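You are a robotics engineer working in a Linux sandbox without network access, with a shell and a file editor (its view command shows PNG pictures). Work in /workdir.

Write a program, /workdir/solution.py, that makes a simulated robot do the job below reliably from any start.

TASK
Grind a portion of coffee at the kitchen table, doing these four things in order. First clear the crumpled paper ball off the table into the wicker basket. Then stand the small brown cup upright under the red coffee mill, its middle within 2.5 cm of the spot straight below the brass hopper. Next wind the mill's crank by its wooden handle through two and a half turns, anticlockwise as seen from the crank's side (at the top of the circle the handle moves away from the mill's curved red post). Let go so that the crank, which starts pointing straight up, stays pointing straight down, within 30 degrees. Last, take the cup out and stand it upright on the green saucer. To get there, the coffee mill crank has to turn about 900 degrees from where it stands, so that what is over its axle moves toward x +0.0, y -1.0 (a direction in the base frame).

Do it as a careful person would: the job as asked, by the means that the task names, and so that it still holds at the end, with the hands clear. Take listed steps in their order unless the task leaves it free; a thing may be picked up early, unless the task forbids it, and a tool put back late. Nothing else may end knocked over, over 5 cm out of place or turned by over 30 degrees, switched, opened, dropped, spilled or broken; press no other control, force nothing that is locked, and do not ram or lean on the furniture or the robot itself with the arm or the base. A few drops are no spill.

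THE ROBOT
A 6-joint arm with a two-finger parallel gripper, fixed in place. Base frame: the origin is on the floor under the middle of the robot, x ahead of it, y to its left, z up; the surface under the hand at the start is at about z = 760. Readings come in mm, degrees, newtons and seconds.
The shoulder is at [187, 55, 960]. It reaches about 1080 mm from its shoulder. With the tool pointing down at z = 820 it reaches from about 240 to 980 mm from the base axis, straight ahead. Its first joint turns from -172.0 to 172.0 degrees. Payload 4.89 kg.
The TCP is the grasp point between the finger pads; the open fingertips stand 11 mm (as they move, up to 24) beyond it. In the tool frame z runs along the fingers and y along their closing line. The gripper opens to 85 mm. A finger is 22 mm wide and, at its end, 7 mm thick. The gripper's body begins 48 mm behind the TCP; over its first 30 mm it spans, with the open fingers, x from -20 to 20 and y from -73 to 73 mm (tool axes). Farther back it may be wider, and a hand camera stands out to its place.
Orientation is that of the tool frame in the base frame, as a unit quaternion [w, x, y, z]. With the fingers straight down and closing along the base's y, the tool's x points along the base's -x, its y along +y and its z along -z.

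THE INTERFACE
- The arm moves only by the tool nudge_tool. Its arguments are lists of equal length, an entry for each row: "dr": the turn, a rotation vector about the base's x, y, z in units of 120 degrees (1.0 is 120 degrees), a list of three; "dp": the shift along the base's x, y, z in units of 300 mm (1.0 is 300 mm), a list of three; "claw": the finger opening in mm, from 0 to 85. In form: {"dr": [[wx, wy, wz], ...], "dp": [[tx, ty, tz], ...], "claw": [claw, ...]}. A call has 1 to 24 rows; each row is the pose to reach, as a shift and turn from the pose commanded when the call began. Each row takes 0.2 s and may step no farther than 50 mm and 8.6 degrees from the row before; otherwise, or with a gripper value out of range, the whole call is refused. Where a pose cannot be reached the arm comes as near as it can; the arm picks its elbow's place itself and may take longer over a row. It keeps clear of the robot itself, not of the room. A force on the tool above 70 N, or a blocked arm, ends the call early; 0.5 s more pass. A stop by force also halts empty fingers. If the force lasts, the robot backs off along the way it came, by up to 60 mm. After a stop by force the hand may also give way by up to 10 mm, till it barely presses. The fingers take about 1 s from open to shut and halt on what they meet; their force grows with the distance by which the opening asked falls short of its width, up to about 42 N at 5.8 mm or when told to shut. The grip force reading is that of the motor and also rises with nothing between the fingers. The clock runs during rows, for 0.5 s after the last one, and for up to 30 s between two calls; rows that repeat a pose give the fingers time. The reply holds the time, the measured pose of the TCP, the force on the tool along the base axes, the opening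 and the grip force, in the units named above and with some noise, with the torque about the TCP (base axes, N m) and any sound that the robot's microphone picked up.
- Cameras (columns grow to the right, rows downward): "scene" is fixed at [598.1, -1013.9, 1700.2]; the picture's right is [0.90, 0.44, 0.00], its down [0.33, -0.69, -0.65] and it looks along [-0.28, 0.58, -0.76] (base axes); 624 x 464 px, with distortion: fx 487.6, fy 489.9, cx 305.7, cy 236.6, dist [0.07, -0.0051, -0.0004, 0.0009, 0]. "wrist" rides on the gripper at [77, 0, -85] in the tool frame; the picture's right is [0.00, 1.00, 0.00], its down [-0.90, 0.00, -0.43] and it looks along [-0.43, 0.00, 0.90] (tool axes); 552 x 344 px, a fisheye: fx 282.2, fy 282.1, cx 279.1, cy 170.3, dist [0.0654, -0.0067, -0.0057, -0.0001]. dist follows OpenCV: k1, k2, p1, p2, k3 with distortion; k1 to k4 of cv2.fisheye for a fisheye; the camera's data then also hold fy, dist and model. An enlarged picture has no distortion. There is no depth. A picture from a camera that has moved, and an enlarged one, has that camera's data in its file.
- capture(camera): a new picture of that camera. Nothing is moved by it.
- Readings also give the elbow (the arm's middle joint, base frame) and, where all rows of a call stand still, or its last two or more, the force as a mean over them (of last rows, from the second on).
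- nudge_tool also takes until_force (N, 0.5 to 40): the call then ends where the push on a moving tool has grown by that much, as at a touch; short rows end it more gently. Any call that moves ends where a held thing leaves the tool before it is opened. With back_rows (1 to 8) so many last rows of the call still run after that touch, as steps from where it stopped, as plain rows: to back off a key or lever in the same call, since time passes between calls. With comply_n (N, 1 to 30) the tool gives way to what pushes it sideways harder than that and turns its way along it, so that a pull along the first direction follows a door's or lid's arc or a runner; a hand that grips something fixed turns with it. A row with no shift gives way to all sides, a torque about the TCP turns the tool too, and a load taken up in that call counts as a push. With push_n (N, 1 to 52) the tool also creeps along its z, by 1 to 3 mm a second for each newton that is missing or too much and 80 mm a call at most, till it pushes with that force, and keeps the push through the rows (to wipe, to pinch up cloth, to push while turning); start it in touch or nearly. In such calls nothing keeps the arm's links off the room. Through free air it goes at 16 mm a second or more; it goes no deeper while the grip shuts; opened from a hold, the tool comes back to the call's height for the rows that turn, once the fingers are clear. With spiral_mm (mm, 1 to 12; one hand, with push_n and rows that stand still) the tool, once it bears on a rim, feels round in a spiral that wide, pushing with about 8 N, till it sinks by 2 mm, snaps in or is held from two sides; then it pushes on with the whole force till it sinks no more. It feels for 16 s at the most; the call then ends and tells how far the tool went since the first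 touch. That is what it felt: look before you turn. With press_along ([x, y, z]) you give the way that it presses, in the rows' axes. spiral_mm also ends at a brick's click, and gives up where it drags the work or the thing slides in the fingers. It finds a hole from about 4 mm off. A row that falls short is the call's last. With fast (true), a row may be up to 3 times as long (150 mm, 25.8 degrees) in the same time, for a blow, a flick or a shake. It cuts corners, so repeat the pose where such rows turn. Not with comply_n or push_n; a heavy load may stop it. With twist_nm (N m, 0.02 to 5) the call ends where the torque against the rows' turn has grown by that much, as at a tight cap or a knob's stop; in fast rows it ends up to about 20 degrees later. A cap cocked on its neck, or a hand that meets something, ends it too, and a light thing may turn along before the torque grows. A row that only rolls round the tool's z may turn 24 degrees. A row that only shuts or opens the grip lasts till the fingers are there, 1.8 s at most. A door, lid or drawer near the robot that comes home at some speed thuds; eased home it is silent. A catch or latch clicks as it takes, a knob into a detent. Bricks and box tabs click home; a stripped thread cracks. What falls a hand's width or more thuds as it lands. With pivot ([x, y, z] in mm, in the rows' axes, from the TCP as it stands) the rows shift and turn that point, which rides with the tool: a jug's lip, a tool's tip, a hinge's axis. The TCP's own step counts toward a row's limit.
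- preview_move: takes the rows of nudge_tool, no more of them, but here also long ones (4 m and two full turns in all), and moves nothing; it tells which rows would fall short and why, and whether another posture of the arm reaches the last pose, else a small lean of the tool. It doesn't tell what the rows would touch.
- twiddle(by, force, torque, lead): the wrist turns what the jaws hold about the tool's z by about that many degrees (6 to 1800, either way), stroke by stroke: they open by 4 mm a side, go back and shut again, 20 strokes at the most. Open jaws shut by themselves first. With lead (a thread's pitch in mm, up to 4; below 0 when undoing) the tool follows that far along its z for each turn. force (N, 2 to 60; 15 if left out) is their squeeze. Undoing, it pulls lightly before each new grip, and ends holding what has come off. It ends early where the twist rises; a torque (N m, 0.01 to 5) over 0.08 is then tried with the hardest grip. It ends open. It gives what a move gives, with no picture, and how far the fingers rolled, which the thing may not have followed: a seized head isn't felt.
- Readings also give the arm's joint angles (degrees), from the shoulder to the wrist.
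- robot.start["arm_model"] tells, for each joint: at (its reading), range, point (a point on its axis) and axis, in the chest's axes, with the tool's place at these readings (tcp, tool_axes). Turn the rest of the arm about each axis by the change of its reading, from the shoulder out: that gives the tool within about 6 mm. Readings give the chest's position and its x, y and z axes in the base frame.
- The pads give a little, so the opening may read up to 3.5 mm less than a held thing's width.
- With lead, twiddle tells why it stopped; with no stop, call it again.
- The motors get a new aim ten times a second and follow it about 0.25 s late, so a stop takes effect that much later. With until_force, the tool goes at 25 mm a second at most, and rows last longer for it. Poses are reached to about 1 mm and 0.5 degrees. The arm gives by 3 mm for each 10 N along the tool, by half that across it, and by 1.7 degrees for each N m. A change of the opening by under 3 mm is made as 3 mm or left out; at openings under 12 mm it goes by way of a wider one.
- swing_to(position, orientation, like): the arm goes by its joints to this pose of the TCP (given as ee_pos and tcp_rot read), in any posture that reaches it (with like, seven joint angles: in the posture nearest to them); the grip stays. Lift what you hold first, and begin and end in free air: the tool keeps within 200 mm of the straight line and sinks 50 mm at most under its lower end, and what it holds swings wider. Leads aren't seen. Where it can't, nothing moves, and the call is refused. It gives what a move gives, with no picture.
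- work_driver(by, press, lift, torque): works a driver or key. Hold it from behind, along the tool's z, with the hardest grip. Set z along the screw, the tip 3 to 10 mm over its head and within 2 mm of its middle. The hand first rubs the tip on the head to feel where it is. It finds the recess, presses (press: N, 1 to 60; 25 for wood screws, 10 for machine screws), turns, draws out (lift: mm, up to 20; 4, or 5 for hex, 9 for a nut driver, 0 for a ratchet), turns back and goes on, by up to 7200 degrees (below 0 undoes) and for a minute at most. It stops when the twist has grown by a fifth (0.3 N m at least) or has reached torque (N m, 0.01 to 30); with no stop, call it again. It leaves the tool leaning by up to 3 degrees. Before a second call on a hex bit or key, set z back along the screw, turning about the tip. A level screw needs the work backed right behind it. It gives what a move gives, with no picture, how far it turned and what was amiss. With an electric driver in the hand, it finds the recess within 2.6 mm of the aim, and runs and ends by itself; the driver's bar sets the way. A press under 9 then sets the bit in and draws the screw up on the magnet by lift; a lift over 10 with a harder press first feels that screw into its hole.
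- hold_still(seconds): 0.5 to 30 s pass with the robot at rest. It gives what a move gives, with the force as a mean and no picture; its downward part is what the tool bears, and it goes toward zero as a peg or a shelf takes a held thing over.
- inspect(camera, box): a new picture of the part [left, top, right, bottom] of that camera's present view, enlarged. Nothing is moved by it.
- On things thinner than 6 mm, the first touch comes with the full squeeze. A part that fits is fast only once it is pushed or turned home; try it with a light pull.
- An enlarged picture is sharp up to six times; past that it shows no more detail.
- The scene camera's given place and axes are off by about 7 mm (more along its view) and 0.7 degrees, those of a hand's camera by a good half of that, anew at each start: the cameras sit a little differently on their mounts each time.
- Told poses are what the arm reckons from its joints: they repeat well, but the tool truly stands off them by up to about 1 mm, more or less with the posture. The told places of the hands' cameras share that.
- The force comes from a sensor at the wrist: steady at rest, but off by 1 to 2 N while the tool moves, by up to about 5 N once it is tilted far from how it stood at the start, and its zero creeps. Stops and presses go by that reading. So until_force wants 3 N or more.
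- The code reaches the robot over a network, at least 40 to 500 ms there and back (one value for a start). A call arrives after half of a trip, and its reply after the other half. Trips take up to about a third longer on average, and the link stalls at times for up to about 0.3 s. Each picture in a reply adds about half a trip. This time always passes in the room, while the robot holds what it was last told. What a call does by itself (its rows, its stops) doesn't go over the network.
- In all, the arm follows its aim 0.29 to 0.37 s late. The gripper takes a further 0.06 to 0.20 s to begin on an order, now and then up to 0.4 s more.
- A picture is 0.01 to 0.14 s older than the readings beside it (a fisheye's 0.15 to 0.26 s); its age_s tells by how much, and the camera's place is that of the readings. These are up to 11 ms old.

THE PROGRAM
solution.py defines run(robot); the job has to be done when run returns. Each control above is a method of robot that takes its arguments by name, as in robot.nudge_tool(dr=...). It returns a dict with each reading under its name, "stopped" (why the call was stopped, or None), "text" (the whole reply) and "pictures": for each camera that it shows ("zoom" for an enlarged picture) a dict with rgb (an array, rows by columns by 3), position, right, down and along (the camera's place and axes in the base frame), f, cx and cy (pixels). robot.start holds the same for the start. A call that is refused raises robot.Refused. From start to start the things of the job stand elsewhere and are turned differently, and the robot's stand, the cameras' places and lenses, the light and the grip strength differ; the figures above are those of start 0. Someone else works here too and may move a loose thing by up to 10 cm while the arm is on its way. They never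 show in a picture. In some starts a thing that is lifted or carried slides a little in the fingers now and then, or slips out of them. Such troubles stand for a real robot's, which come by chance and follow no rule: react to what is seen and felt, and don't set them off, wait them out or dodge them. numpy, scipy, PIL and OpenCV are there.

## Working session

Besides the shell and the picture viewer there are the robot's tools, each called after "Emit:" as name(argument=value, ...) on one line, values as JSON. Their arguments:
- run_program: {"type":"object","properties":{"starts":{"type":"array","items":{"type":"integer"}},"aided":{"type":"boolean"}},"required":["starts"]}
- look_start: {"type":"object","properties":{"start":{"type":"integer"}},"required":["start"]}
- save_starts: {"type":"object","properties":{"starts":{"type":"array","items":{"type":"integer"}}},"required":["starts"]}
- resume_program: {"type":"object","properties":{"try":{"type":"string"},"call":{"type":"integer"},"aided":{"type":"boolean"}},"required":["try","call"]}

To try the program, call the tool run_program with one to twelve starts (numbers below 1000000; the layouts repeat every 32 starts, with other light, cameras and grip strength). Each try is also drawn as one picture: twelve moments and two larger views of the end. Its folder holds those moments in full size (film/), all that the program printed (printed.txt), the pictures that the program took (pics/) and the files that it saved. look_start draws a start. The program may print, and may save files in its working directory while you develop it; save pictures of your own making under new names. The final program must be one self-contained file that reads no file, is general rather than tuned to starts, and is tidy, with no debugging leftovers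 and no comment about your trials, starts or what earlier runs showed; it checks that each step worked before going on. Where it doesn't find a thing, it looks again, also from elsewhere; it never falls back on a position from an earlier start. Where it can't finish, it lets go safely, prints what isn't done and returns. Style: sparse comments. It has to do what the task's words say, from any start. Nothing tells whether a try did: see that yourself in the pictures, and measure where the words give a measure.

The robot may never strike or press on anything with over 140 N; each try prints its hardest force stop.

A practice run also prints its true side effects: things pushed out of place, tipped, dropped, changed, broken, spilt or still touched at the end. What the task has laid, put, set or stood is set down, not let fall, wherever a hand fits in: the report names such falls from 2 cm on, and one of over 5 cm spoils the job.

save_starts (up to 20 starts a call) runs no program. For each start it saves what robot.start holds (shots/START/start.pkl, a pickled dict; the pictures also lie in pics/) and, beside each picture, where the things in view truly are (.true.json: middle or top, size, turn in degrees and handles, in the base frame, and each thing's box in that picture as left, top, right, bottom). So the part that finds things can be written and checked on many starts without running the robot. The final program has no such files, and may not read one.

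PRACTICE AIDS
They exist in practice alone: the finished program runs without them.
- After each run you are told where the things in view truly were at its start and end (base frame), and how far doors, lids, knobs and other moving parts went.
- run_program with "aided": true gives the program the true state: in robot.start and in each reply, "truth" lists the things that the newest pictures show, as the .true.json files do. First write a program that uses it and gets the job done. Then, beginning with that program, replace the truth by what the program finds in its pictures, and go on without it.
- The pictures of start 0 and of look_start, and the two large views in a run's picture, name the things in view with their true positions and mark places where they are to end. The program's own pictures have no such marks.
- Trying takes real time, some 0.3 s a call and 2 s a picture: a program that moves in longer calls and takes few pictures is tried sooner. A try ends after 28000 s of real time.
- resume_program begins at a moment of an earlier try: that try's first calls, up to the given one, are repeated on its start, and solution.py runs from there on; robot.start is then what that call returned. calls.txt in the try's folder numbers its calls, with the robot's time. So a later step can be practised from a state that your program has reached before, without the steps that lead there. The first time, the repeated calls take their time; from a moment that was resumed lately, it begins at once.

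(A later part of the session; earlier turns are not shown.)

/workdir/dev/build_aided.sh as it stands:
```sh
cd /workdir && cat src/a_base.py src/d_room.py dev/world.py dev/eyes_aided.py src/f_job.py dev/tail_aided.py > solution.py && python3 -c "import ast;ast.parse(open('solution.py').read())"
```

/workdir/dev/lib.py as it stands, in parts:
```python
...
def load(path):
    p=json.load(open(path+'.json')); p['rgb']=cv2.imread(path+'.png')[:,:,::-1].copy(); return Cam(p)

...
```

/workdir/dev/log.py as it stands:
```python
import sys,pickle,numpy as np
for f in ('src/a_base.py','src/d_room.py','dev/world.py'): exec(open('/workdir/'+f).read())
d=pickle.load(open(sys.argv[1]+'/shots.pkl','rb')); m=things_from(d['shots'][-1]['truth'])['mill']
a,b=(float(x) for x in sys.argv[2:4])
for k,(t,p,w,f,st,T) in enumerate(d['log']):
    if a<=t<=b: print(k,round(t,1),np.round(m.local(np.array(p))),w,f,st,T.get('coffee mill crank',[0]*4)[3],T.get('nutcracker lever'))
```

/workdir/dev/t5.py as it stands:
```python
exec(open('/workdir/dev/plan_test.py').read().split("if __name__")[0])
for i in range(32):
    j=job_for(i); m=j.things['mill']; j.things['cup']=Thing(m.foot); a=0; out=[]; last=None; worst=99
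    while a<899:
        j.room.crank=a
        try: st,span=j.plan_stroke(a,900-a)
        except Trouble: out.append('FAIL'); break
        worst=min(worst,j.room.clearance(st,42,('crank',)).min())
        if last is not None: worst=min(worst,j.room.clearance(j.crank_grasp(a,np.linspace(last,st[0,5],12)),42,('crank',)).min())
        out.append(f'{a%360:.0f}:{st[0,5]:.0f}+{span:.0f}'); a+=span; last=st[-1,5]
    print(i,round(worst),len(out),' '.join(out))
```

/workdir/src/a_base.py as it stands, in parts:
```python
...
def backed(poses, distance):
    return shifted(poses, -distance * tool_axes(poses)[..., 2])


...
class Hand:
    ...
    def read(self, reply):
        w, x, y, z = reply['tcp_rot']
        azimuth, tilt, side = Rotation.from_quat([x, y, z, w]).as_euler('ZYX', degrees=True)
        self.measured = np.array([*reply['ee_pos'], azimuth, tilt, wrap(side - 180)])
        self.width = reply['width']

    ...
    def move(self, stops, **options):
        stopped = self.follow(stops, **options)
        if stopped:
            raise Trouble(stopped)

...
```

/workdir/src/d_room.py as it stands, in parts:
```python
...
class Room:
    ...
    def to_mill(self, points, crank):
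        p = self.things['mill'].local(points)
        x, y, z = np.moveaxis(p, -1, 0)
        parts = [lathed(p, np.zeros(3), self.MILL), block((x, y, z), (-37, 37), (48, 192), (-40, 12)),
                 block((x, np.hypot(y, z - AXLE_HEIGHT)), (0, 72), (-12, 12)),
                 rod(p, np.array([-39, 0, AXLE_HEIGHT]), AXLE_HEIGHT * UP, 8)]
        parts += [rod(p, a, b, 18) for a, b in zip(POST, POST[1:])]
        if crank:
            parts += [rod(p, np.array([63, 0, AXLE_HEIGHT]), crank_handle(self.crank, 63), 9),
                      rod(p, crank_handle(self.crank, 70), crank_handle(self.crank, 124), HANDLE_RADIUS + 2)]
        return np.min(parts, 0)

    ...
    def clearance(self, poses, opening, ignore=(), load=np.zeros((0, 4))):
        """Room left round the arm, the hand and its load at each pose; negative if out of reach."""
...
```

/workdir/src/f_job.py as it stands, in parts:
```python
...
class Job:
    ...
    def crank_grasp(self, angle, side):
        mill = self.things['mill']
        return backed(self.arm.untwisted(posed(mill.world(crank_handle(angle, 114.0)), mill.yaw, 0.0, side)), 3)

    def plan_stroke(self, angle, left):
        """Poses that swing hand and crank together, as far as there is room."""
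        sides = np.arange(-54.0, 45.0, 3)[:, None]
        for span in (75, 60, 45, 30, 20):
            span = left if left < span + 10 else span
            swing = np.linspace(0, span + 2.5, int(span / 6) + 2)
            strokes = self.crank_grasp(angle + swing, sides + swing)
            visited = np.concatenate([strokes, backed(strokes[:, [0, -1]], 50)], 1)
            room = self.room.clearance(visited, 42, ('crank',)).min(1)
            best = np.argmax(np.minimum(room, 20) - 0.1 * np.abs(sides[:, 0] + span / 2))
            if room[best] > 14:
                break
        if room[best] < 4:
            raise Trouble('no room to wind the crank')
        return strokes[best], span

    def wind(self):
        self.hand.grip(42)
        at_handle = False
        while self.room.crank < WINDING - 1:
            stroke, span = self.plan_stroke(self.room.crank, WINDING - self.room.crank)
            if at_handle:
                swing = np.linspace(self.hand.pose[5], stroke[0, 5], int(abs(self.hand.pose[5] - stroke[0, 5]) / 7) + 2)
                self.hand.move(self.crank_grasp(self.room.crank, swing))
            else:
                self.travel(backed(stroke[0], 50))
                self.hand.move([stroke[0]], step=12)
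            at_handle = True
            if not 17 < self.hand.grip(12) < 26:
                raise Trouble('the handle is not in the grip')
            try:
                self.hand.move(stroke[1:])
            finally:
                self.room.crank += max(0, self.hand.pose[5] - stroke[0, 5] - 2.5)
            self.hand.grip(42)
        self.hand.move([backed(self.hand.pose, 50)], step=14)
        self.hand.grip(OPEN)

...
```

```bash
cd /workdir && python3 - <<'EOF'
s=open('src/d_room.py').read()
s=s.replace("(0, 72), (-12, 12))","(0, 72), (-10, 10))")
open('src/d_room.py','w').write(s)
s=open('src/f_job.py').read()
s=s.replace("mill.yaw, 0.0, side)), 3)","mill.yaw, 0.0, side)), 7)")
s=s.replace("self.hand.move(self.crank_grasp(self.room.crank, swing))","self.hand.move([*backed(self.crank_grasp(self.room.crank, swing), 12), stroke[0]])")
s=s.replace("            if room[best] > 14:\n","            if room[best] > (16 if span > 40 else 12):\n")
open('src/f_job.py','w').write(s)
s=open('dev/t5.py').read()
s=s.replace("j.room.clearance(j.crank_grasp(a,np.linspace(last,st[0,5],12)),42","j.room.clearance(backed(j.crank_grasp(a,np.linspace(last,st[0,5],12)),12),42")
open('dev/t5.py','w').write(s)
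EOF
python3 dev/t5.py | cut -c1-150; sh dev/build_aided.sh
```

```text
0 14 14 0:-45+75 75:-21+60 135:-3+60 195:36+30 225:-45+75 300:-39+75 15:-45+75 90:-15+60 150:3+60 210:-45+60 270:-39+75 345:-45+75 60:-30+60 120:-6+60
1 14 16 0:-54+75 75:-18+45 120:-6+45 165:6+45 210:-54+75 285:-45+75 0:-54+75 75:-18+45 120:-6+45 165:6+45 210:-54+75 285:-45+75 0:-54+75 75:-18+45 120
2 14 14 0:-48+75 75:-24+60 135:-6+60 195:-42+60 255:-39+75 330:-48+75 45:-42+75 120:-9+60 180:18+45 225:-45+75 300:-42+75 15:-45+75 90:-18+60 150:6+30
3 14 13 0:-39+75 75:-21+75 150:6+60 210:-54+75 285:-39+75 0:-39+75 75:-21+75 150:6+60 210:-54+75 285:-39+75 0:-39+75 75:-21+75 150:6+30
4 13 18 0:-48+60 60:-27+45 105:-18+45 150:6+30 180:-6+30 210:-45+60 270:-51+75 345:-48+60 45:-42+60 105:-18+45 150:6+30 180:-6+30 210:-45+60 270:-51+7
5 15 14 0:-42+75 75:-18+60 135:0+60 195:-51+60 255:-39+75 330:-39+75 45:-39+75 120:-6+60 180:-45+45 225:-45+75 300:-39+75 15:-39+75 90:-15+60 150:6+30
6 14 13 0:-39+75 75:-18+75 150:6+60 210:-54+75 285:-39+75 0:-39+75 75:-18+75 150:6+60 210:-54+75 285:-39+75 0:-39+75 75:-18+75 150:6+30
7 14 14 0:-45+75 75:-18+60 135:0+60 195:-45+60 255:-39+75 330:-42+75 45:-39+75 120:-6+60 180:21+45 225:-45+75 300:-39+75 15:-42+75 90:-15+60 150:6+30
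8 14 16 0:-54+75 75:-18+45 120:-6+45 165:6+45 210:-54+75 285:-45+75 0:-54+75 75:-18+45 120:-6+45 165:6+45 210:-54+75 285:-45+75 0:-54+75 75:-18+45 120
9 14 14 0:-45+75 75:-21+60 135:-3+60 195:-45+60 255:-39+75 330:-45+75 45:-39+75 120:-9+60 180:21+45 225:-45+75 300:-39+75 15:-45+75 90:-18+60 150:6+30
10 15 18 0:-45+60 60:-27+45 105:-15+45 150:6+30 180:-45+45 225:-45+75 300:-54+75 15:-45+60 75:-24+45 120:-12+45 165:9+30 195:-51+60 255:-42+75 330:-42
11 15 14 0:-42+75 75:-18+60 135:0+60 195:-51+60 255:-39+75 330:-39+75 45:-39+75 120:-6+60 180:-45+45 225:-45+75 300:-39+75 15:-39+75 90:-15+60 150:6+3
12 13 18 0:-42+60 60:-24+45 105:-15+45 150:6+30 180:-6+30 210:-45+60 270:-45+75 345:-42+60 45:-39+60 105:-15+45 150:6+30 180:-6+30 210:-45+60 270:-45+
13 15 14 0:-42+75 75:-18+60 135:0+60 195:-51+60 255:-39+75 330:-39+75 45:-39+75 120:-6+60 180:-45+45 225:-45+75 300:-39+75 15:-39+75 90:-15+60 150:6+3
14 14 13 0:-39+75 75:-21+75 150:6+60 210:-54+75 285:-39+75 0:-39+75 75:-21+75 150:6+60 210:-54+75 285:-39+75 0:-39+75 75:-21+75 150:6+30
15 14 13 0:-39+75 75:-18+75 150:6+60 210:-54+75 285:-39+75 0:-39+75 75:-18+75 150:6+60 210:-54+75 285:-39+75 0:-39+75 75:-18+75 150:6+30
16 14 12 0:-39+75 75:-18+75 150:3+75 225:-45+75 300:-39+75 15:-39+75 90:-15+75 165:6+75 240:-39+75 315:-39+75 30:-39+75 105:-12+75
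17 14 16 0:-51+75 75:-18+45 120:-6+45 165:9+45 210:-54+75 285:-42+75 0:-51+75 75:-18+45 120:-6+45 165:9+45 210:-54+75 285:-42+75 0:-51+75 75:-18+45 12
18 14 16 0:-51+75 75:-18+45 120:-6+45 165:6+45 210:-54+75 285:-45+75 0:-51+75 75:-18+45 120:-6+45 165:6+45 210:-54+75 285:-45+75 0:-51+75 75:-18+45 12
19 13 20 0:-48+60 60:-30+45 105:-18+45 150:3+30 180:-6+30 210:-12+30 240:-45+75 315:-45+60 15:-48+60 75:-15+30 105:-18+45 150:3+30 180:-6+30 210:-12+3
20 14 13 0:-39+75 75:-18+75 150:6+60 210:-54+75 285:-39+75 0:-39+75 75:-18+75 150:6+60 210:-54+75 285:-39+75 0:-39+75 75:-18+75 150:6+30
21 14 13 0:-39+75 75:-21+75 150:6+60 210:-54+75 285:-39+75 0:-39+75 75:-21+75 150:6+60 210:-54+75 285:-39+75 0:-39+75 75:-21+75 150:6+30
22 14 14 0:-42+75 75:-18+60 135:0+60 195:39+30 225:-45+75 300:-39+75 15:-42+75 90:-15+60 150:6+60 210:-12+30 240:-39+75 315:-39+75 30:-39+75 105:-18+7
23 16 14 0:-48+75 75:-24+60 135:0+45 180:-42+45 225:-45+75 300:-45+75 15:-48+75 90:-21+60 150:6+45 195:-51+60 255:-39+75 330:-48+75 45:-42+75 120:-12+
24 15 14 0:-42+75 75:-18+60 135:0+60 195:-51+60 255:-39+75 330:-39+75 45:-39+75 120:-6+60 180:-45+45 225:-45+75 300:-39+75 15:-39+75 90:-15+60 150:6+3
25 14 13 0:-39+75 75:-21+75 150:0+75 225:-45+75 300:-39+75 15:-39+75 90:-15+75 165:12+60 225:-45+75 300:-39+75 15:-39+75 90:-15+75 165:12+15
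26 14 14 0:-42+75 75:-18+60 135:0+60 195:39+30 225:-45+75 300:-39+75 15:-42+75 90:-15+60 150:6+60 210:-12+30 240:-39+75 315:-39+75 30:-39+75 105:-18+7
27 15 14 0:-42+75 75:-18+60 135:0+60 195:-51+60 255:-39+75 330:-39+75 45:-39+75 120:-6+60 180:-45+45 225:-45+75 300:-39+75 15:-39+75 90:-15+60 150:6+3
28 15 14 0:-42+75 75:-18+60 135:0+60 195:-51+60 255:-39+75 330:-39+75 45:-39+75 120:-6+60 180:-45+45 225:-45+75 300:-39+75 15:-39+75 90:-15+60 150:6+3
29 16 14 0:-48+75 75:-24+60 135:0+45 180:-42+45 225:-45+75 300:-45+75 15:-48+75 90:-21+60 150:6+45 195:-51+60 255:-39+75 330:-48+75 45:-42+75 120:-12+
30 15 14 0:-42+75 75:-18+60 135:0+60 195:-51+60 255:-39+75 330:-39+75 45:-39+75 120:-6+60 180:-45+45 225:-45+75 300:-39+75 15:-39+75 90:-15+60 150:6+3
31 15 14 0:-42+75 75:-18+60 135:0+60 195:-51+60 255:-39+75 330:-39+75 45:-39+75 120:-6+60 180:-45+45 225:-45+75 300:-39+75 15:-39+75 90:-15+60 150:6+3
```

Emit:
run_program(starts=[3,4,5,6,7,12], aided=true)

```text
start 3: the program ran to its end; ended at 370 s after 220 calls; force stops 0; side effects: none; picture: runs/020_start3/film.png
truly, at the start (base frame, mm): paper ball middle [616.0, -555.0, 778.0], turned 117.0 degrees; wicker basket middle [322.0, -398.0, 812.0], turned 134.0 degrees; coffee cup middle [527.0, -306.0, 789.0], turned -60.0 degrees; spot under the coffee mill top [576.0, -194.0, 760.0], turned 45.0 degrees; coffee mill crank middle [633.0, -138.0, 963.0], turned to 0.0 degrees (shut 0.0, open 360.0); glass saucer middle [778.0, -212.0, 771.0], turned 45.0 degrees; nutcracker lever middle [735.0, 14.0, 950.0], turned to 0.0 degrees (shut 0.0, open 76.0)
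truly, at the end (base frame, mm): paper ball middle [321.0, -404.0, 784.0], turned 116.0 degrees; wicker basket middle [322.0, -398.0, 812.0], turned 134.0 degrees; coffee cup middle [779.0, -223.0, 796.0], turned -91.0 degrees; spot under the coffee mill top [576.0, -194.0, 760.0], turned 45.0 degrees; coffee mill crank middle [631.0, -136.0, 867.0], turned to 902.5 degrees (shut 0.0, open 360.0); glass saucer middle [778.0, -212.0, 771.0], turned 45.0 degrees; nutcracker lever middle [735.0, 14.0, 950.0], turned to 0.0 degrees (shut 0.0, open 76.0); sugar bowl middle [880.0, -322.0, 791.0], turned 45.0 degrees; pestle middle [763.0, -362.0, 776.0], turned 45.0 degrees; walnut middle [936.0, -233.0, 782.0], turned -81.0 degrees; walnut middle [952.0, -188.0, 780.0], turned -152.0 degrees; walnut middle [969.0, -266.0, 781.0], turned -9.0 degrees; mortar middle [672.0, -417.0, 804.0], turned 45.0 degrees; clay dish middle [976.0, -226.0, 778.0], turned 45.0 degrees; nutcracker middle [762.0, -12.0, 801.0], turned 45.0 degrees; walnut middle [1004.0, -198.0, 781.0], turned 135.0 degrees
truly, parts that move: coffee mill crank turns from 0 (shut) to 360 (open) degrees: 0 at the start, -0.1 to 902.5 on the way, 902.5 at the end; nutcracker lever turns from 0 (shut) to 76 (open) degrees: 0 at the start, 0 to 0 on the way, 0 at the end; pastry press lever turns from 0 (shut) to 76 (open) degrees: 0 at the start, 0 to 0 on the way, 0 at the end
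  29.9 look ball      at [-227. -284.    0.] diff [0. 0. 0.] yaw 0 tilt 0 
  34.1 confirm ball   at [-227. -284.    0.] diff [0. 0. 0.] yaw 0 tilt 0 
  take ball az 66 tilt 0.0 delta -6 width 34.0
  48.7 still basket   at [-324.   35.    0.] diff [0. 0. 0.] yaw 0 tilt 0 
  set down dz -0.8 az 63 width 34.0
  64.9 look ball      at [-329.   32.    6.] diff [-3.  2. -3.] yaw 116 tilt 0 
  68.0 look basket    at [-324.   35.    0.] diff [0. 0. 0.] yaw 0 tilt 0 
  72.8 look cup       at [-111.  -34.    0.] diff [0. 0. 0.] yaw 0 tilt 0 
  81.4 confirm cup    at [-111.  -34.    0.] diff [0. 0. 0.] yaw 0 tilt 0 
  take cup az 255 tilt 12.0 delta 0 width 62.0
  set down dz 0.4 az 225 width 62.0
 100.4 look cup       at [-100.  -21.    0.] diff [0. 0. 0.] yaw 0 tilt 0 
 104.7 confirm cup    at [-100.  -21.    0.] diff [0. 0. 0.] yaw 0 tilt 0 
  take cup az 225 tilt 53.0 delta 0 width 59.6
  set down dz 5.3 az 225 width 60.0
 135.4 look cup       at [-4. -4.  0.] diff [-0. -6.  0.] yaw 0 tilt 0 
crank believed 900.0 true 902.5
 291.8 look saucer    at [ 130. -156.    0.] diff [0. 0. 0.] yaw 0 tilt 0 
 296.5 look cup       at [-4. -4.  0.] diff [0. 0. 0.] yaw 0 tilt 0 
 304.6 confirm cup    at [-4. -4.  0.] diff [0. 0. 0.] yaw 0 tilt 0 
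  take cup az 225 tilt 53.0 delta 0 width 59.6
  set down dz 6.5 az 225 width 60.4
 334.7 look saucer    at [ 130. -156.    0.] diff [0. 0. 0.] yaw 0 tilt 0 
 339.2 look cup       at [-88. -28.   0.] diff [  0. -11.   0.] yaw 0 tilt 0 
 344.5 confirm cup    at [-88. -28.   0.] diff [0. 0. 0.] yaw 0 tilt 0 
  take cup az 219 tilt 25.0 delta -6 width 64.0
  set down dz -2.4 az 219 width 64.3
 365.4 look saucer    at [ 130. -156.    0.] diff [0. 0. 0.] yaw 0 tilt 0 
 367.8 look cup       at [ 131. -156.    7.] diff [ 1. -1. -3.] yaw -1 tilt 0 
All four steps are done.
t 369.8 calls 221

start 4: the program ran to its end; ended at 391 s after 217 calls; force stops 0; side effects: none; picture: runs/020_start4/film.png
truly, at the start (base frame, mm): paper ball middle [357.0, -735.0, 778.0], turned 80.0 degrees; wicker basket middle [232.0, -347.0, 812.0], turned 2.0 degrees; coffee cup middle [537.0, -528.0, 789.0], turned -135.0 degrees; spot under the coffee mill top [570.0, -445.0, 760.0], turned 0.0 degrees; coffee mill crank middle [650.0, -445.0, 963.0], turned to 0.0 degrees (shut 0.0, open 360.0); glass saucer middle [700.0, -600.0, 771.0], turned 0.0 degrees; kitchen roll middle [-60.0, -480.0, 880.0], turned 0.0 degrees; glass plate middle [142.0, -675.0, 770.0], turned 0.0 degrees
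truly, at the end (base frame, mm): paper ball middle [226.0, -351.0, 784.0], turned 80.0 degrees; wicker basket middle [232.0, -347.0, 812.0], turned 2.0 degrees; coffee cup middle [690.0, -604.0, 796.0], turned -159.0 degrees; spot under the coffee mill top [570.0, -445.0, 760.0], turned 0.0 degrees; coffee mill crank middle [650.0, -444.0, 867.0], turned to 901.5 degrees (shut 0.0, open 360.0); glass saucer middle [700.0, -600.0, 771.0], turned 0.0 degrees; nutcracker lever middle [830.0, -410.0, 950.0], turned to 0.0 degrees (shut 0.0, open 76.0); sugar bowl middle [695.0, -750.0, 791.0], turned 0.0 degrees; pestle middle [584.0, -695.0, 776.0], turned 0.0 degrees; walnut middle [798.0, -726.0, 782.0], turned -126.0 degrees; walnut middle [841.0, -706.0, 780.0], turned 163.0 degrees; walnut middle [798.0, -774.0, 781.0], turned -54.0 degrees; clay dish middle [830.0, -750.0, 778.0], turned 0.0 degrees; mortar middle [480.0, -670.0, 804.0], turned 0.0 degrees; nutcracker middle [830.0, -447.0, 801.0], turned 0.0 degrees; walnut middle [870.0, -750.0, 781.0], turned 90.0 degrees
truly, parts that move: coffee mill crank turns from 0 (shut) to 360 (open) degrees: 0 at the start, 0 to 901.5 on the way, 901.5 at the end; nutcracker lever turns from 0 (shut) to 76 (open) degrees: 0 at the start, 0 to 0 on the way, 0 at the end; pastry press lever turns from 0 (shut) to 76 (open) degrees: 0 at the start, 0 to 0 on the way, 0 at the end
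  29.9 look ball      at [-213. -290.    0.] diff [0. 0. 0.] yaw 0 tilt 0 
  34.3 confirm ball   at [-213. -290.    0.] diff [0. 0. 0.] yaw 0 tilt 0 
  take ball az 74 tilt 0.0 delta -6 width 35.2
  50.3 still basket   at [-338.   98.    0.] diff [0. 0. 0.] yaw 0 tilt 0 
  set down dz -0.9 az 72 width 35.2
  67.0 look ball      at [-344.   94.    6.] diff [-3.  4. -3.] yaw 80 tilt 0 
  70.2 look basket    at [-338.   98.    0.] diff [0. 0. 0.] yaw 0 tilt 0 
  77.0 look cup       at [-25. -75.   0.] diff [0. 0. 0.] yaw 0 tilt 0 
  86.0 confirm cup    at [-25. -75.   0.] diff [0. 0. 0.] yaw 0 tilt 0 
  take cup az 249 tilt 12.0 delta 24 width 64.8
  set down dz 0.2 az 243 width 64.8
 105.5 look cup       at [-119.  -40.    0.] diff [ 0. -0.  0.] yaw 0 tilt 0 
 110.3 confirm cup    at [-119.  -40.    0.] diff [0. 0. 0.] yaw 0 tilt 0 
  take cup az 219 tilt 53.0 delta 0 width 59.2
  set down dz -0.1 az 219 width 59.2
 129.3 look cup       at [1. 1. 0.] diff [0. 1. 0.] yaw 0 tilt 0 
crank believed 900.0 true 901.5
 318.2 look saucer    at [ 130. -155.    0.] diff [0. 0. 0.] yaw 0 tilt 0 
 322.6 look cup       at [1. 1. 0.] diff [0. 0. 0.] yaw 0 tilt 0 
 333.2 confirm cup    at [1. 1. 0.] diff [0. 0. 0.] yaw 0 tilt 0 
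  take cup az 225 tilt 53.0 delta 6 width 59.6
  set down dz 0.9 az 207 width 59.2
 354.4 look saucer    at [ 130. -155.    0.] diff [0. 0. 0.] yaw 0 tilt 0 
 358.8 look cup       at [-99. -40.   0.] diff [1. 0. 0.] yaw 1 tilt 0 
 366.1 confirm cup    at [-99. -40.   0.] diff [0. 0. 0.] yaw 0 tilt 0 
  take cup az 220 tilt 12.0 delta 18 width 65.2
  set down dz -3.1 az 220 width 65.2
 388.0 look saucer    at [ 130. -155.    0.] diff [0. 0. 0.] yaw 0 tilt 0 
 390.6 look cup       at [ 130. -155.    7.] diff [ 1.  0. -3.] yaw -1 tilt 0 
All four steps are done.
t 390.6 calls 218

start 5: the program ran to its end; ended at 377 s after 202 calls; force stops 0; side effects: none; picture: runs/020_start5/film.png
truly, at the start (base frame, mm): paper ball middle [922.0, -31.0, 778.0], turned -21.0 degrees; wicker basket middle [540.0, -198.0, 812.0], turned 99.0 degrees; coffee cup middle [523.0, 28.0, 789.0], turned -130.0 degrees; spot under the coffee mill top [595.0, 220.0, 760.0], turned 90.0 degrees; coffee mill crank middle [595.0, 300.0, 963.0], turned to 0.0 degrees (shut 0.0, open 360.0); glass saucer middle [750.0, 350.0, 771.0], turned 90.0 degrees; nutcracker lever middle [560.0, 480.0, 950.0], turned to 0.0 degrees (shut 0.0, open 76.0); pastry press lever middle [536.0, 720.0, 943.0], turned to 0.0 degrees (shut 0.0, open 76.0)
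truly, at the end (base frame, mm): paper ball middle [545.0, -187.0, 784.0], turned -26.0 degrees; wicker basket middle [540.0, -198.0, 812.0], turned 99.0 degrees; coffee cup middle [742.0, 358.0, 796.0], turned 140.0 degrees; spot under the coffee mill top [595.0, 220.0, 760.0], turned 90.0 degrees; coffee mill crank middle [593.0, 300.0, 867.0], turned to 902.2 degrees (shut 0.0, open 360.0); glass saucer middle [750.0, 350.0, 771.0], turned 90.0 degrees; nutcracker lever middle [560.0, 480.0, 950.0], turned to 0.0 degrees (shut 0.0, open 76.0); sugar bowl middle [900.0, 345.0, 791.0], turned 90.0 degrees; pestle middle [845.0, 234.0, 776.0], turned 90.0 degrees; walnut middle [876.0, 448.0, 782.0], turned -36.0 degrees; walnut middle [856.0, 491.0, 780.0], turned -107.0 degrees; walnut middle [924.0, 448.0, 781.0], turned 36.0 degrees; mortar middle [820.0, 130.0, 804.0], turned 90.0 degrees; clay dish middle [900.0, 480.0, 778.0], turned 90.0 degrees; nutcracker middle [597.0, 480.0, 801.0], turned 90.0 degrees; walnut middle [900.0, 520.0, 781.0], turned -180.0 degrees
truly, parts that move: coffee mill crank turns from 0 (shut) to 360 (open) degrees: 0 at the start, -0.1 to 902.2 on the way, 902.2 at the end; nutcracker lever turns from 0 (shut) to 76 (open) degrees: 0 at the start, 0 to 0 on the way, 0 at the end; pastry press lever turns from 0 (shut) to 76 (open) degrees: 0 at the start, 0 to 0 on the way, 0 at the end
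  30.0 look ball      at [-251. -327.    0.] diff [0. 0. 0.] yaw 0 tilt 0 
  33.2 confirm ball   at [-251. -327.    0.] diff [0. 0. 0.] yaw 0 tilt 0 
  take ball az 249 tilt 0.0 delta 0 width 34.6
  49.7 still basket   at [-418.   55.    0.] diff [0. 0. 0.] yaw 0 tilt 0 
  set down dz -0.9 az 222 width 34.6
  66.6 look ball      at [-407.   50.    6.] diff [10.  5. -3.] yaw -26 tilt 0 
  69.8 look basket    at [-418.   55.    0.] diff [0. 0. 0.] yaw 0 tilt 0 
  73.7 look cup       at [-184.   65.    0.] diff [0. 0. 0.] yaw 0 tilt 0 
  86.8 confirm cup    at [-184.   65.    0.] diff [0. 0. 0.] yaw 0 tilt 0 
  take cup az 158 tilt 0.0 delta 18 width 65.4
  set down dz 0.5 az 92 width 65.4
 109.2 look cup       at [-121.   39.    0.] diff [ 0. -1.  0.] yaw 0 tilt 0 
 116.5 confirm cup    at [-121.   39.    0.] diff [0. 0. 0.] yaw 0 tilt 0 
  take cup az 230 tilt 53.0 delta 156 width 58.9
  set down dz -0.3 az 224 width 58.5
 136.7 look cup       at [ 1. -0.  0.] diff [0. 1. 0.] yaw 0 tilt 0 
crank believed 900.0 true 902.2
 304.1 look saucer    at [ 130. -155.    0.] diff [0. 0. 0.] yaw 0 tilt 0 
 308.9 look cup       at [ 1. -0.  0.] diff [0. 0. 0.] yaw 0 tilt 0 
 318.9 confirm cup    at [ 1. -0.  0.] diff [0. 0. 0.] yaw 0 tilt 0 
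  take cup az 224 tilt 53.0 delta 156 width 58.9
  set down dz -0.3 az 206 width 58.9
 340.6 look saucer    at [ 130. -155.    0.] diff [0. 0. 0.] yaw 0 tilt 0 
 345.0 look cup       at [-100.  -40.    0.] diff [ 1. -0.  0.] yaw 0 tilt 0 
 350.4 confirm cup    at [-100.  -40.    0.] diff [0. 0. 0.] yaw 0 tilt 0 
  take cup az 218 tilt 12.0 delta 168 width 65.0
  set down dz -2.4 az 218 width 65.0
 372.3 look saucer    at [ 130. -155.    0.] diff [0. 0. 0.] yaw 0 tilt 0 
 374.9 look cup       at [ 131. -155.    7.] diff [ 0.  1. -3.] yaw 0 tilt 0 
All four steps are done.
t 377.0 calls 203

start 6: the program ran to its end; ended at 396 s after 203 calls; force stops 0; side effects: none; picture: runs/020_start6/film.png
truly, at the start (base frame, mm): paper ball middle [589.0, 500.0, 778.0], turned -63.0 degrees; wicker basket middle [441.0, 201.0, 812.0], turned -137.0 degrees; coffee cup middle [376.0, 504.0, 789.0], turned -149.0 degrees; spot under the coffee mill top [265.0, 506.0, 760.0], turned 135.0 degrees; coffee mill crank middle [209.0, 562.0, 963.0], turned to 0.0 degrees (shut 0.0, open 360.0); glass saucer middle [283.0, 707.0, 771.0], turned 135.0 degrees; nutcracker lever middle [57.0, 665.0, 950.0], turned to 0.0 degrees (shut 0.0, open 76.0)
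truly, at the end (base frame, mm): paper ball middle [442.0, 209.0, 784.0], turned -58.0 degrees; wicker basket middle [441.0, 201.0, 812.0], turned -137.0 degrees; coffee cup middle [270.0, 712.0, 796.0], turned 168.0 degrees; spot under the coffee mill top [265.0, 506.0, 760.0], turned 135.0 degrees; coffee mill crank middle [208.0, 561.0, 867.0], turned to 901.2 degrees (shut 0.0, open 360.0); glass saucer middle [283.0, 707.0, 771.0], turned 135.0 degrees; nutcracker lever middle [57.0, 665.0, 950.0], turned to 0.0 degrees (shut 0.0, open 76.0); sugar bowl middle [392.0, 810.0, 791.0], turned 135.0 degrees; pestle middle [432.0, 692.0, 776.0], turned 135.0 degrees; walnut middle [303.0, 865.0, 782.0], turned 9.0 degrees; walnut middle [259.0, 882.0, 780.0], turned -62.0 degrees; walnut middle [337.0, 899.0, 781.0], turned 81.0 degrees; mortar middle [488.0, 601.0, 804.0], turned 135.0 degrees; clay dish middle [297.0, 905.0, 778.0], turned 135.0 degrees; nutcracker middle [83.0, 691.0, 801.0], turned 135.0 degrees; walnut middle [269.0, 934.0, 781.0], turned -135.0 degrees
truly, parts that move: coffee mill crank turns from 0 (shut) to 360 (open) degrees: 0 at the start, 0 to 901.2 on the way, 901.2 at the end; nutcracker lever turns from 0 (shut) to 76 (open) degrees: 0 at the start, 0 to 0 on the way, 0 at the end; pastry press lever turns from 0 (shut) to 76 (open) degrees: 0 at the start, 0 to 0 on the way, 0 at the end
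  32.3 look ball      at [-233. -225.    0.] diff [0. 0. 0.] yaw 0 tilt 0 
  36.6 confirm ball   at [-233. -225.    0.] diff [0. 0. 0.] yaw 0 tilt 0 
  take ball az 156 tilt 0.0 delta -6 width 35.2
  53.0 still basket   at [-340.   91.    0.] diff [0. 0. 0.] yaw 0 tilt 0 
  set down dz -0.7 az 159 width 35.2
  71.0 look ball      at [-335.   85.    6.] diff [ 4.  1. -3.] yaw -58 tilt 0 
  74.7 look basket    at [-340.   91.    0.] diff [0. 0. 0.] yaw 0 tilt 0 
  79.5 look cup       at [-83. -88.   0.] diff [0. 0. 0.] yaw 0 tilt 0 
  89.6 confirm cup    at [-83. -88.   0.] diff [0. 0. 0.] yaw 0 tilt 0 
  take cup az 232 tilt 12.0 delta 156 width 64.8
  set down dz -0.1 az 232 width 64.8
 111.4 look cup       at [-99. -21.   0.] diff [-1.  1.  0.] yaw 0 tilt 0 
 116.5 confirm cup    at [-99. -21.   0.] diff [0. 0. 0.] yaw 0 tilt 0 
  take cup az 232 tilt 53.0 delta 156 width 58.9
  set down dz 0.2 az 226 width 58.9
 140.1 look cup       at [ 0. -0.  0.] diff [-0.  1.  0.] yaw 0 tilt 0 
trouble: the arm fell short
crank believed 900.0 true 901.2
 316.5 look saucer    at [ 129. -155.    0.] diff [0. 0. 0.] yaw 0 tilt 0 
 321.6 look cup       at [ 0. -0.  0.] diff [0. 0. 0.] yaw 0 tilt 0 
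 331.2 confirm cup    at [ 0. -0.  0.] diff [0. 0. 0.] yaw 0 tilt 0 
  take cup az 220 tilt 53.0 delta 150 width 58.0
  set down dz 0.0 az 172 width 57.6
 356.1 look saucer    at [ 129. -155.    0.] diff [0. 0. 0.] yaw 0 tilt 0 
 361.2 look cup       at [-58. -62.   0.] diff [-0.  2.  0.] yaw -1 tilt 0 
 367.2 confirm cup    at [-58. -62.   0.] diff [0. 0. 0.] yaw 0 tilt 0 
  take cup az 213 tilt 12.0 delta -168 width 64.8
  set down dz -0.4 az 213 width 62.4
 390.6 look saucer    at [ 129. -155.    0.] diff [0. 0. 0.] yaw 0 tilt 0 
 393.7 look cup       at [ 133. -155.    7.] diff [-2.  3. -3.] yaw 12 tilt 0 
All four steps are done.
t 396.2 calls 204

start 7: the program ran to its end; ended at 382 s after 185 calls; force stops 0; side effects: none; picture: runs/020_start7/film.png
truly, at the start (base frame, mm): paper ball middle [487.0, 541.0, 778.0], turned -33.0 degrees; wicker basket middle [412.0, 246.0, 812.0], turned 53.0 degrees; coffee cup middle [312.0, 538.0, 789.0], turned 154.0 degrees; spot under the coffee mill top [194.0, 576.0, 760.0], turned 135.0 degrees; coffee mill crank middle [138.0, 633.0, 963.0], turned to 0.0 degrees (shut 0.0, open 360.0); glass saucer middle [212.0, 778.0, 771.0], turned 135.0 degrees; kitchen roll middle [665.0, 156.0, 880.0], turned 135.0 degrees; glass plate middle [660.0, 436.0, 770.0], turned 135.0 degrees
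truly, at the end (base frame, mm): paper ball middle [391.0, 270.0, 784.0], turned -57.0 degrees; wicker basket middle [412.0, 246.0, 812.0], turned 53.0 degrees; coffee cup middle [202.0, 782.0, 796.0], turned 165.0 degrees; spot under the coffee mill top [194.0, 576.0, 760.0], turned 135.0 degrees; coffee mill crank middle [136.0, 631.0, 867.0], turned to 902.7 degrees (shut 0.0, open 360.0); glass saucer middle [212.0, 778.0, 771.0], turned 135.0 degrees; nutcracker lever middle [-14.0, 735.0, 950.0], turned to 0.0 degrees (shut 0.0, open 76.0); sugar bowl middle [322.0, 880.0, 791.0], turned 135.0 degrees; pestle middle [362.0, 763.0, 776.0], turned 135.0 degrees; walnut middle [233.0, 936.0, 782.0], turned 9.0 degrees; walnut middle [188.0, 952.0, 780.0], turned -62.0 degrees; walnut middle [266.0, 969.0, 781.0], turned 81.0 degrees; mortar middle [417.0, 672.0, 804.0], turned 135.0 degrees; clay dish middle [226.0, 976.0, 778.0], turned 135.0 degrees; nutcracker middle [12.0, 762.0, 801.0], turned 135.0 degrees; walnut middle [198.0, 1004.0, 781.0], turned -135.0 degrees
truly, parts that move: coffee mill crank turns from 0 (shut) to 360 (open) degrees: 0 at the start, -0.1 to 902.7 on the way, 902.7 at the end; nutcracker lever turns from 0 (shut) to 76 (open) degrees: 0 at the start, 0 to 0 on the way, 0 at the end; pastry press lever turns from 0 (shut) to 76 (open) degrees: 0 at the start, 0 to 0 on the way, 0 at the end
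  34.1 look ball      at [-232. -182.    0.] diff [0. 0. 0.] yaw 0 tilt 0 
  38.0 confirm ball   at [-232. -182.    0.] diff [0. 0. 0.] yaw 0 tilt 0 
  take ball az 192 tilt 0.0 delta 0 width 34.0
  54.0 still basket   at [-387.   79.    0.] diff [0. 0. 0.] yaw 0 tilt 0 
  set down dz -0.7 az 189 width 34.0
  72.9 look ball      at [-356.   77.    6.] diff [-15.  19.  -3.] yaw -57 tilt 0 MOVED
  76.8 look basket    at [-387.   79.    0.] diff [0. 0. 0.] yaw 0 tilt 0 
  81.4 look cup       at [-121.  -60.    0.] diff [0. 0. 0.] yaw 0 tilt 0 
  86.6 confirm cup    at [-121.  -60.    0.] diff [0. 0. 0.] yaw 0 tilt 0 
  take cup az 187 tilt 53.0 delta 168 width 58.8
  set down dz 0.2 az 223 width 58.8
 109.3 look cup       at [0. 0. 0.] diff [ 0. -0.  0.] yaw 0 tilt 0 
crank believed 900.0 true 902.7
 294.2 look saucer    at [ 130. -156.    0.] diff [0. 0. 0.] yaw 0 tilt 0 
 299.5 look cup       at [0. 0. 0.] diff [0. 0. 0.] yaw 0 tilt 0 
 312.3 confirm cup    at [0. 0. 0.] diff [0. 0. 0.] yaw 0 tilt 0 
  take cup az 223 tilt 53.0 delta 168 width 58.5
  set down dz 0.2 az 205 width 58.5
 338.6 look saucer    at [ 130. -156.    0.] diff [0. 0. 0.] yaw 0 tilt 0 
 343.7 look cup       at [-99. -39.   0.] diff [-1. -0.  0.] yaw 0 tilt 0 
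 350.9 confirm cup    at [-99. -39.   0.] diff [0. 0. 0.] yaw 0 tilt 0 
  take cup az 235 tilt 12.0 delta -162 width 65.3
  set down dz -1.0 az 235 width 64.9
 375.4 look saucer    at [ 130. -156.    0.] diff [0. 0. 0.] yaw 0 tilt 0 
 378.8 look cup       at [ 130. -157.    7.] diff [ 0.  1. -3.] yaw -7 tilt 0 
All four steps are done.
t 381.4 calls 186

start 12: the program ran to its end; ended at 407 s after 217 calls; force stops 0; side effects: none; picture: runs/020_start12/film.png
truly, at the start (base frame, mm): paper ball middle [820.0, -408.0, 778.0], turned 141.0 degrees; wicker basket middle [399.0, -212.0, 812.0], turned -162.0 degrees; coffee cup middle [691.0, -73.0, 789.0], turned -161.0 degrees; spot under the coffee mill top [718.0, 18.0, 760.0], turned 45.0 degrees; coffee mill crank middle [774.0, 74.0, 963.0], turned to 0.0 degrees (shut 0.0, open 360.0); glass saucer middle [919.0, 0.0, 771.0], turned 45.0 degrees; kitchen roll middle [297.0, -453.0, 880.0], turned 45.0 degrees; glass plate middle [578.0, -448.0, 770.0], turned 45.0 degrees
truly, at the end (base frame, mm): paper ball middle [402.0, -216.0, 784.0], turned 153.0 degrees; wicker basket middle [399.0, -212.0, 812.0], turned -162.0 degrees; coffee cup middle [920.0, -11.0, 796.0], turned -83.0 degrees; spot under the coffee mill top [718.0, 18.0, 760.0], turned 45.0 degrees; coffee mill crank middle [773.0, 75.0, 867.0], turned to 901.8 degrees (shut 0.0, open 360.0); glass saucer middle [919.0, 0.0, 771.0], turned 45.0 degrees; nutcracker lever middle [877.0, 226.0, 950.0], turned to 0.0 degrees (shut 0.0, open 76.0); sugar bowl middle [1022.0, -110.0, 791.0], turned 45.0 degrees; pestle middle [904.0, -150.0, 776.0], turned 45.0 degrees; walnut middle [1078.0, -21.0, 782.0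], turned -81.0 degrees; walnut middle [1094.0, 24.0, 780.0], turned -152.0 degrees; walnut middle [1111.0, -54.0, 781.0], turned -9.0 degrees; clay dish middle [1117.0, -14.0, 778.0], turned 45.0 degrees; mortar middle [813.0, -205.0, 804.0], turned 45.0 degrees; nutcracker middle [903.0, 200.0, 801.0], turned 45.0 degrees; walnut middle [1146.0, 14.0, 781.0], turned 135.0 degrees
truly, parts that move: coffee mill crank turns from 0 (shut) to 360 (open) degrees: 0 at the start, 0 to 901.8 on the way, 901.8 at the end; nutcracker lever turns from 0 (shut) to 76 (open) degrees: 0 at the start, 0 to 0 on the way, 0 at the end; pastry press lever turns from 0 (shut) to 76 (open) degrees: 0 at the start, 0 to 0 on the way, 0 at the end
  32.3 look ball      at [-229. -373.    0.] diff [0. 0. 0.] yaw 0 tilt 0 
  36.9 confirm ball   at [-229. -373.    0.] diff [0. 0. 0.] yaw 0 tilt 0 
  take ball az 96 tilt 0.0 delta 0 width 36.4
  54.0 still basket   at [-388.   63.    0.] diff [0. 0. 0.] yaw 0 tilt 0 
  set down dz -1.4 az 99 width 36.4
  71.2 look ball      at [-389.   58.    6.] diff [-4.  1. -3.] yaw 153 tilt 0 
  74.6 look basket    at [-388.   63.    0.] diff [0. 0. 0.] yaw 0 tilt 0 
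  79.8 look cup       at [-74. -50.   0.] diff [0. 0. 0.] yaw 0 tilt 0 
  89.5 confirm cup    at [-74. -50.   0.] diff [0. 0. 0.] yaw 0 tilt 0 
  take cup az 154 tilt 25.0 delta 0 width 61.9
  set down dz -0.1 az 220 width 61.9
 111.9 look cup       at [-79. -18.   0.] diff [-0.  2.  0.] yaw 0 tilt 0 
 117.2 confirm cup    at [-79. -18.   0.] diff [0. 0. 0.] yaw 0 tilt 0 
  take cup az 220 tilt 53.0 delta 0 width 59.9
  set down dz 0.2 az 220 width 59.6
 136.8 look cup       at [-0. -0.  0.] diff [-0.  0.  0.] yaw 0 tilt 0 
crank believed 900.0 true 901.8
 330.6 look saucer    at [ 129. -155.    0.] diff [0. 0. 0.] yaw 0 tilt 0 
 335.9 look cup       at [-0. -0.  0.] diff [0. 0. 0.] yaw 0 tilt 0 
 344.7 confirm cup    at [-0. -0.  0.] diff [0. 0. 0.] yaw 0 tilt 0 
  take cup az 220 tilt 53.0 delta 0 width 59.9
  set down dz 0.4 az 202 width 59.6
 367.1 look saucer    at [ 129. -155.    0.] diff [0. 0. 0.] yaw 0 tilt 0 
 371.8 look cup       at [-99. -40.   0.] diff [0. 1. 0.] yaw 0 tilt 0 
 379.9 confirm cup    at [-99. -40.   0.] diff [0. 0. 0.] yaw 0 tilt 0 
  take cup az 214 tilt 12.0 delta 12 width 64.8
  set down dz -2.4 az 244 width 64.8
 403.4 look saucer    at [ 129. -155.    0.] diff [0. 0. 0.] yaw 0 tilt 0 
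 406.2 look cup       at [ 129. -155.    7.] diff [-0.  0. -3.] yaw 0 tilt 0 
All four steps are done.
t 406.2 calls 218
```

```bash
cd /workdir && python3 dev/log.py runs/020_start6 140 316 | awk '{print $1,$2,$3,$4,$5,$6,$7,$8,$9,$10,$11,$12}' | sed -n 1,100p | grep -n -v "21.6\|41.6" | head -30; python3 dev/log.py runs/020_start3 104 136 | cut -c1-140; python3 - <<'EOF'
import pickle,numpy as np,cv2
ims=[]
for r in ('020_start3','020_start4'):
    d=pickle.load(open(f'/workdir/runs/{r}/shots.pkl','rb'))
    row=[s['pic']['rgb'] for s in d['shots'] if s['tag']=='held']
    ims.append(np.hstack([cv2.resize(x,(440,275)) for x in row[:4]]))
    print([(s['truth']['coffee cup']['centre'],s['truth']['coffee cup']['tilt']) for s in d['shots'] if s['tag']=='held'])
cv2.imwrite('/workdir/view/s.jpg',np.vstack(ims)[:,:,::-1])
EOF
```

```text
1:82 140.1 [-63. -62. 180.] 85.2 [0.0, -0.1, 1.8] None 0.0 ([57.0,
2:83 140.1 [-63. -62. 180.] None None None 0.0 ([57.0, 665.0, 950.0],
3:84 142.1 [-63. -62. 180.] 42.4 [0.1, -0.1, 1.8] None 0.0 ([57.0,
4:85 148.0 [-44. 49. 350.] 42.4 [-0.5, 0.6, 0.9] None 0.0 ([57.0,
5:86 149.2 [-41. 54. 352.] 42.4 [-0.8, 0.6, 0.9] None 0.0 ([57.0,
6:87 150.7 [-41. 54. 352.] 72.4 [-0.8, 0.8, 0.6] None 0.0 ([57.0,
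7:88 151.8 [-41. 54. 352.] 72.4 [-1.0, 0.5, 0.7] None 0.0 ([57.0,
8:89 153.1 [-41. 54. 352.] 85.2 [-0.8, 0.8, 0.6] None 0.0 ([57.0,
9:90 155.0 [-41. 54. 352.] 42.0 [-0.4, 0.5, 0.7] None 0.0 ([57.0,
10:91 158.9 [114. 36. 271.] 42.0 [-1.0, 0.4, 0.7] None 0.0 ([57.0,
11:92 160.8 [114. 4. 232.] 42.0 [-1.1, 0.4, 0.6] None 0.0 ([57.0,
14:95 167.6 [114. -73. 180.] 42.0 [0.8, -0.1, 1.2] None 74.8 ([57.0,
15:96 170.7 [114. -67. 181.] 42.0 [-0.3, -0.3, 0.9] None 74.8 ([57.0,
18:99 178.4 [114. -42. 97.] 42.0 [0.8, 0.2, 1.3] None 149.4 ([57.0,
19:100 181.3 [114. -37. 101.] 42.0 [0.0, 0.2, 0.5] None 149.4 ([57.0,
22:103 187.6 [115. 31. 98.] 42.0 [0.8, 0.2, 1.1] None 211.9 ([57.0,
23:104 192.5 [114. 41. 98.] 42.0 [-1.7, 0.6, 0.7] None 211.9 ([57.0,
26:107 200.0 [114. 66. 181.] 42.0 [0.5, -0.2, 0.4] None 288.2 ([57.0,
27:108 203.1 [114. 73. 179.] 42.0 [-0.7, 0.5, 0.3] None 288.2 ([57.0,
30:111 210.1 [114. -5. 230.] 42.0 [0.3, -0.3, 0.7] None 361.0 ([57.0,
31:112 213.8 [113. 4. 232.] 42.0 [-1.3, 0.3, 0.8] None 361.0 ([57.0,
34:115 220.9 [113. -73. 179.] 42.0 [0.6, -0.2, 0.8] None 435.1 ([57.0,
35:116 224.0 [114. -67. 180.] 42.0 [-0.5, 0.1, 0.3] None 435.1 ([57.0,
38:119 231.1 [114. -42. 97.] 42.0 [0.7, 0.0, 0.8] None 509.8 ([57.0,
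39:120 234.0 [114. -36. 101.] 42.0 [0.2, -0.1, 0.7] None 509.8 ([57.0,
42:123 240.2 [115. 31. 98.] 42.0 [1.2, 0.1, 1.2] None 571.2 ([57.0,
43:124 245.2 [114. 41. 98.] 42.0 [-1.4, 0.5, 0.6] None 571.2 ([57.0,
46:127 252.6 [114. 66. 181.] 42.0 [0.1, -0.6, 0.4] None 647.3 ([57.0,
47:128 255.7 [114. 73. 179.] 42.0 [-1.0, 0.1, 0.3] None 647.3 ([57.0,
50:131 262.8 [114. -5. 231.] 42.0 [0.8, -0.9, 0.6] None 720.9 ([57.0,
68 104.7 [-127.  -48.   95.] 84.8 [1.0, 1.9, -0.2] None 0.0 ([735.0, 14.0, 950.0], None, None, 0.0)
69 104.7 [-127.  -48.   95.] None None None 0.0 ([735.0, 14.0, 950.0], None, None, 0.0)
70 106.5 [-109.  -29.   39.] 84.8 [1.0, 1.1, 0.7] None 0.0 ([735.0, 14.0, 950.0], None, None, 0.0)
71 107.9 [-109.  -30.   40.] 59.6 [1.0, 1.5, 1.2] None 0.0 ([735.0, 14.0, 950.0], None, None, 0.0)
72 108.8 [-109.  -30.   40.] 59.6 [0.8, 1.2, 1.3] None 0.0 ([735.0, 14.0, 950.0], None, None, 0.0)
73 110.2 [-108.  -30.   55.] 59.6 [0.7, 2.2, -0.7] None 0.0 ([735.0, 14.0, 950.0], None, None, 0.0)
74 113.1 [-9. -9. 54.] 60.4 [0.8, 1.7, -0.3] None 0.0 ([735.0, 14.0, 950.0], None, None, 0.0)
75 114.1 [-9. -9. 54.] 60.4 [0.7, 1.1, -0.7] None 0.0 ([735.0, 14.0, 950.0], None, None, 0.0)
76 115.8 [-9. -9. 46.] 60.4 [1.0, 2.0, 0.4] stopped in row 5: the force on the tool changed by as much as was asked; the commanded pose now 
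77 116.9 [-9. -9. 46.] 60.4 [0.7, 1.9, 0.7] None 0.0 ([735.0, 14.0, 950.0], None, None, 0.0)
78 118.0 [-9. -9. 46.] 60.4 [0.5, 1.4, -0.3] stopped in row 3: the force on the tool changed by as much as was asked; the commanded pose now
79 119.0 [-9. -9. 46.] 60.4 [1.0, 1.9, -0.6] None 0.0 ([735.0, 14.0, 950.0], None, None, 0.0)
80 120.1 [-9. -9. 45.] 60.4 [1.4, 1.8, 0.0] stopped in row 2: the force on the tool changed by as much as was asked; the commanded pose now 
81 121.1 [-9. -9. 45.] 60.4 [1.3, 1.7, -0.2] None 0.0 ([735.0, 14.0, 950.0], None, None, 0.0)
82 122.2 [-9. -9. 45.] 60.4 [0.5, 1.3, -0.6] stopped in row 3: the force on the tool changed by as much as was asked; the commanded pose now
83 123.3 [-9. -9. 45.] 60.4 [0.8, 1.4, -0.5] None 0.0 ([735.0, 14.0, 950.0], None, None, 0.0)
84 124.3 [-9. -9. 45.] 60.0 [1.0, 1.6, -0.5] stopped in row 2: the force on the tool changed by as much as was asked; the commanded pose now
85 125.4 [-9. -9. 45.] 60.0 [1.0, 1.7, -0.3] None 0.0 ([735.0, 14.0, 950.0], None, None, 0.0)
86 126.5 [-9. -9. 44.] 60.0 [1.0, 1.9, -0.2] stopped in row 2: the force on the tool changed by as much as was asked; the commanded pose now
87 127.5 [-9. -9. 44.] 60.0 [0.8, 1.7, 0.0] None 0.0 ([735.0, 14.0, 950.0], None, None, 0.0)
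88 128.6 [-9. -9. 44.] 60.0 [0.7, 1.9, -0.1] None 0.0 ([735.0, 14.0, 950.0], None, None, 0.0)
89 128.6 [-9. -9. 44.] None None None 0.0 ([735.0, 14.0, 950.0], None, None, 0.0)
90 130.0 [-9. -9. 44.] 85.2 [0.8, 2.1, 0.7] None 0.0 ([735.0, 14.0, 950.0], None, None, 0.0)
91 131.6 [-27. -27. 101.] 85.2 [1.1, 2.0, 0.0] None 0.0 ([735.0, 14.0, 950.0], None, None, 0.0)
92 134.3 [-55. -69. 180.] 85.2 [0.6, 1.5, -0.4] None 0.0 ([735.0, 14.0, 950.0], None, None, 0.0)
93 135.4 [-55. -68. 181.] 85.2 [0.4, 1.6, -0.7] None 0.0 ([735.0, 14.0, 950.0], None, None, 0.0)
94 135.4 [-55. -68. 181.] None None None 0.0 ([735.0, 14.0, 950.0], None, None, 0.0)
[([520.0, -290.0, 789.0], 0), ([577.0, -207.0, 793.0], 7), ([534.0, -281.0, 795.0], 11), ([778.0, -223.0, 797.0], 1)]
[([442.0, -492.0, 789.0], 0), ([562.0, -451.0, 789.0], 0), ([461.0, -489.0, 789.0], 0), ([690.0, -604.0, 796.0], 0)]
```

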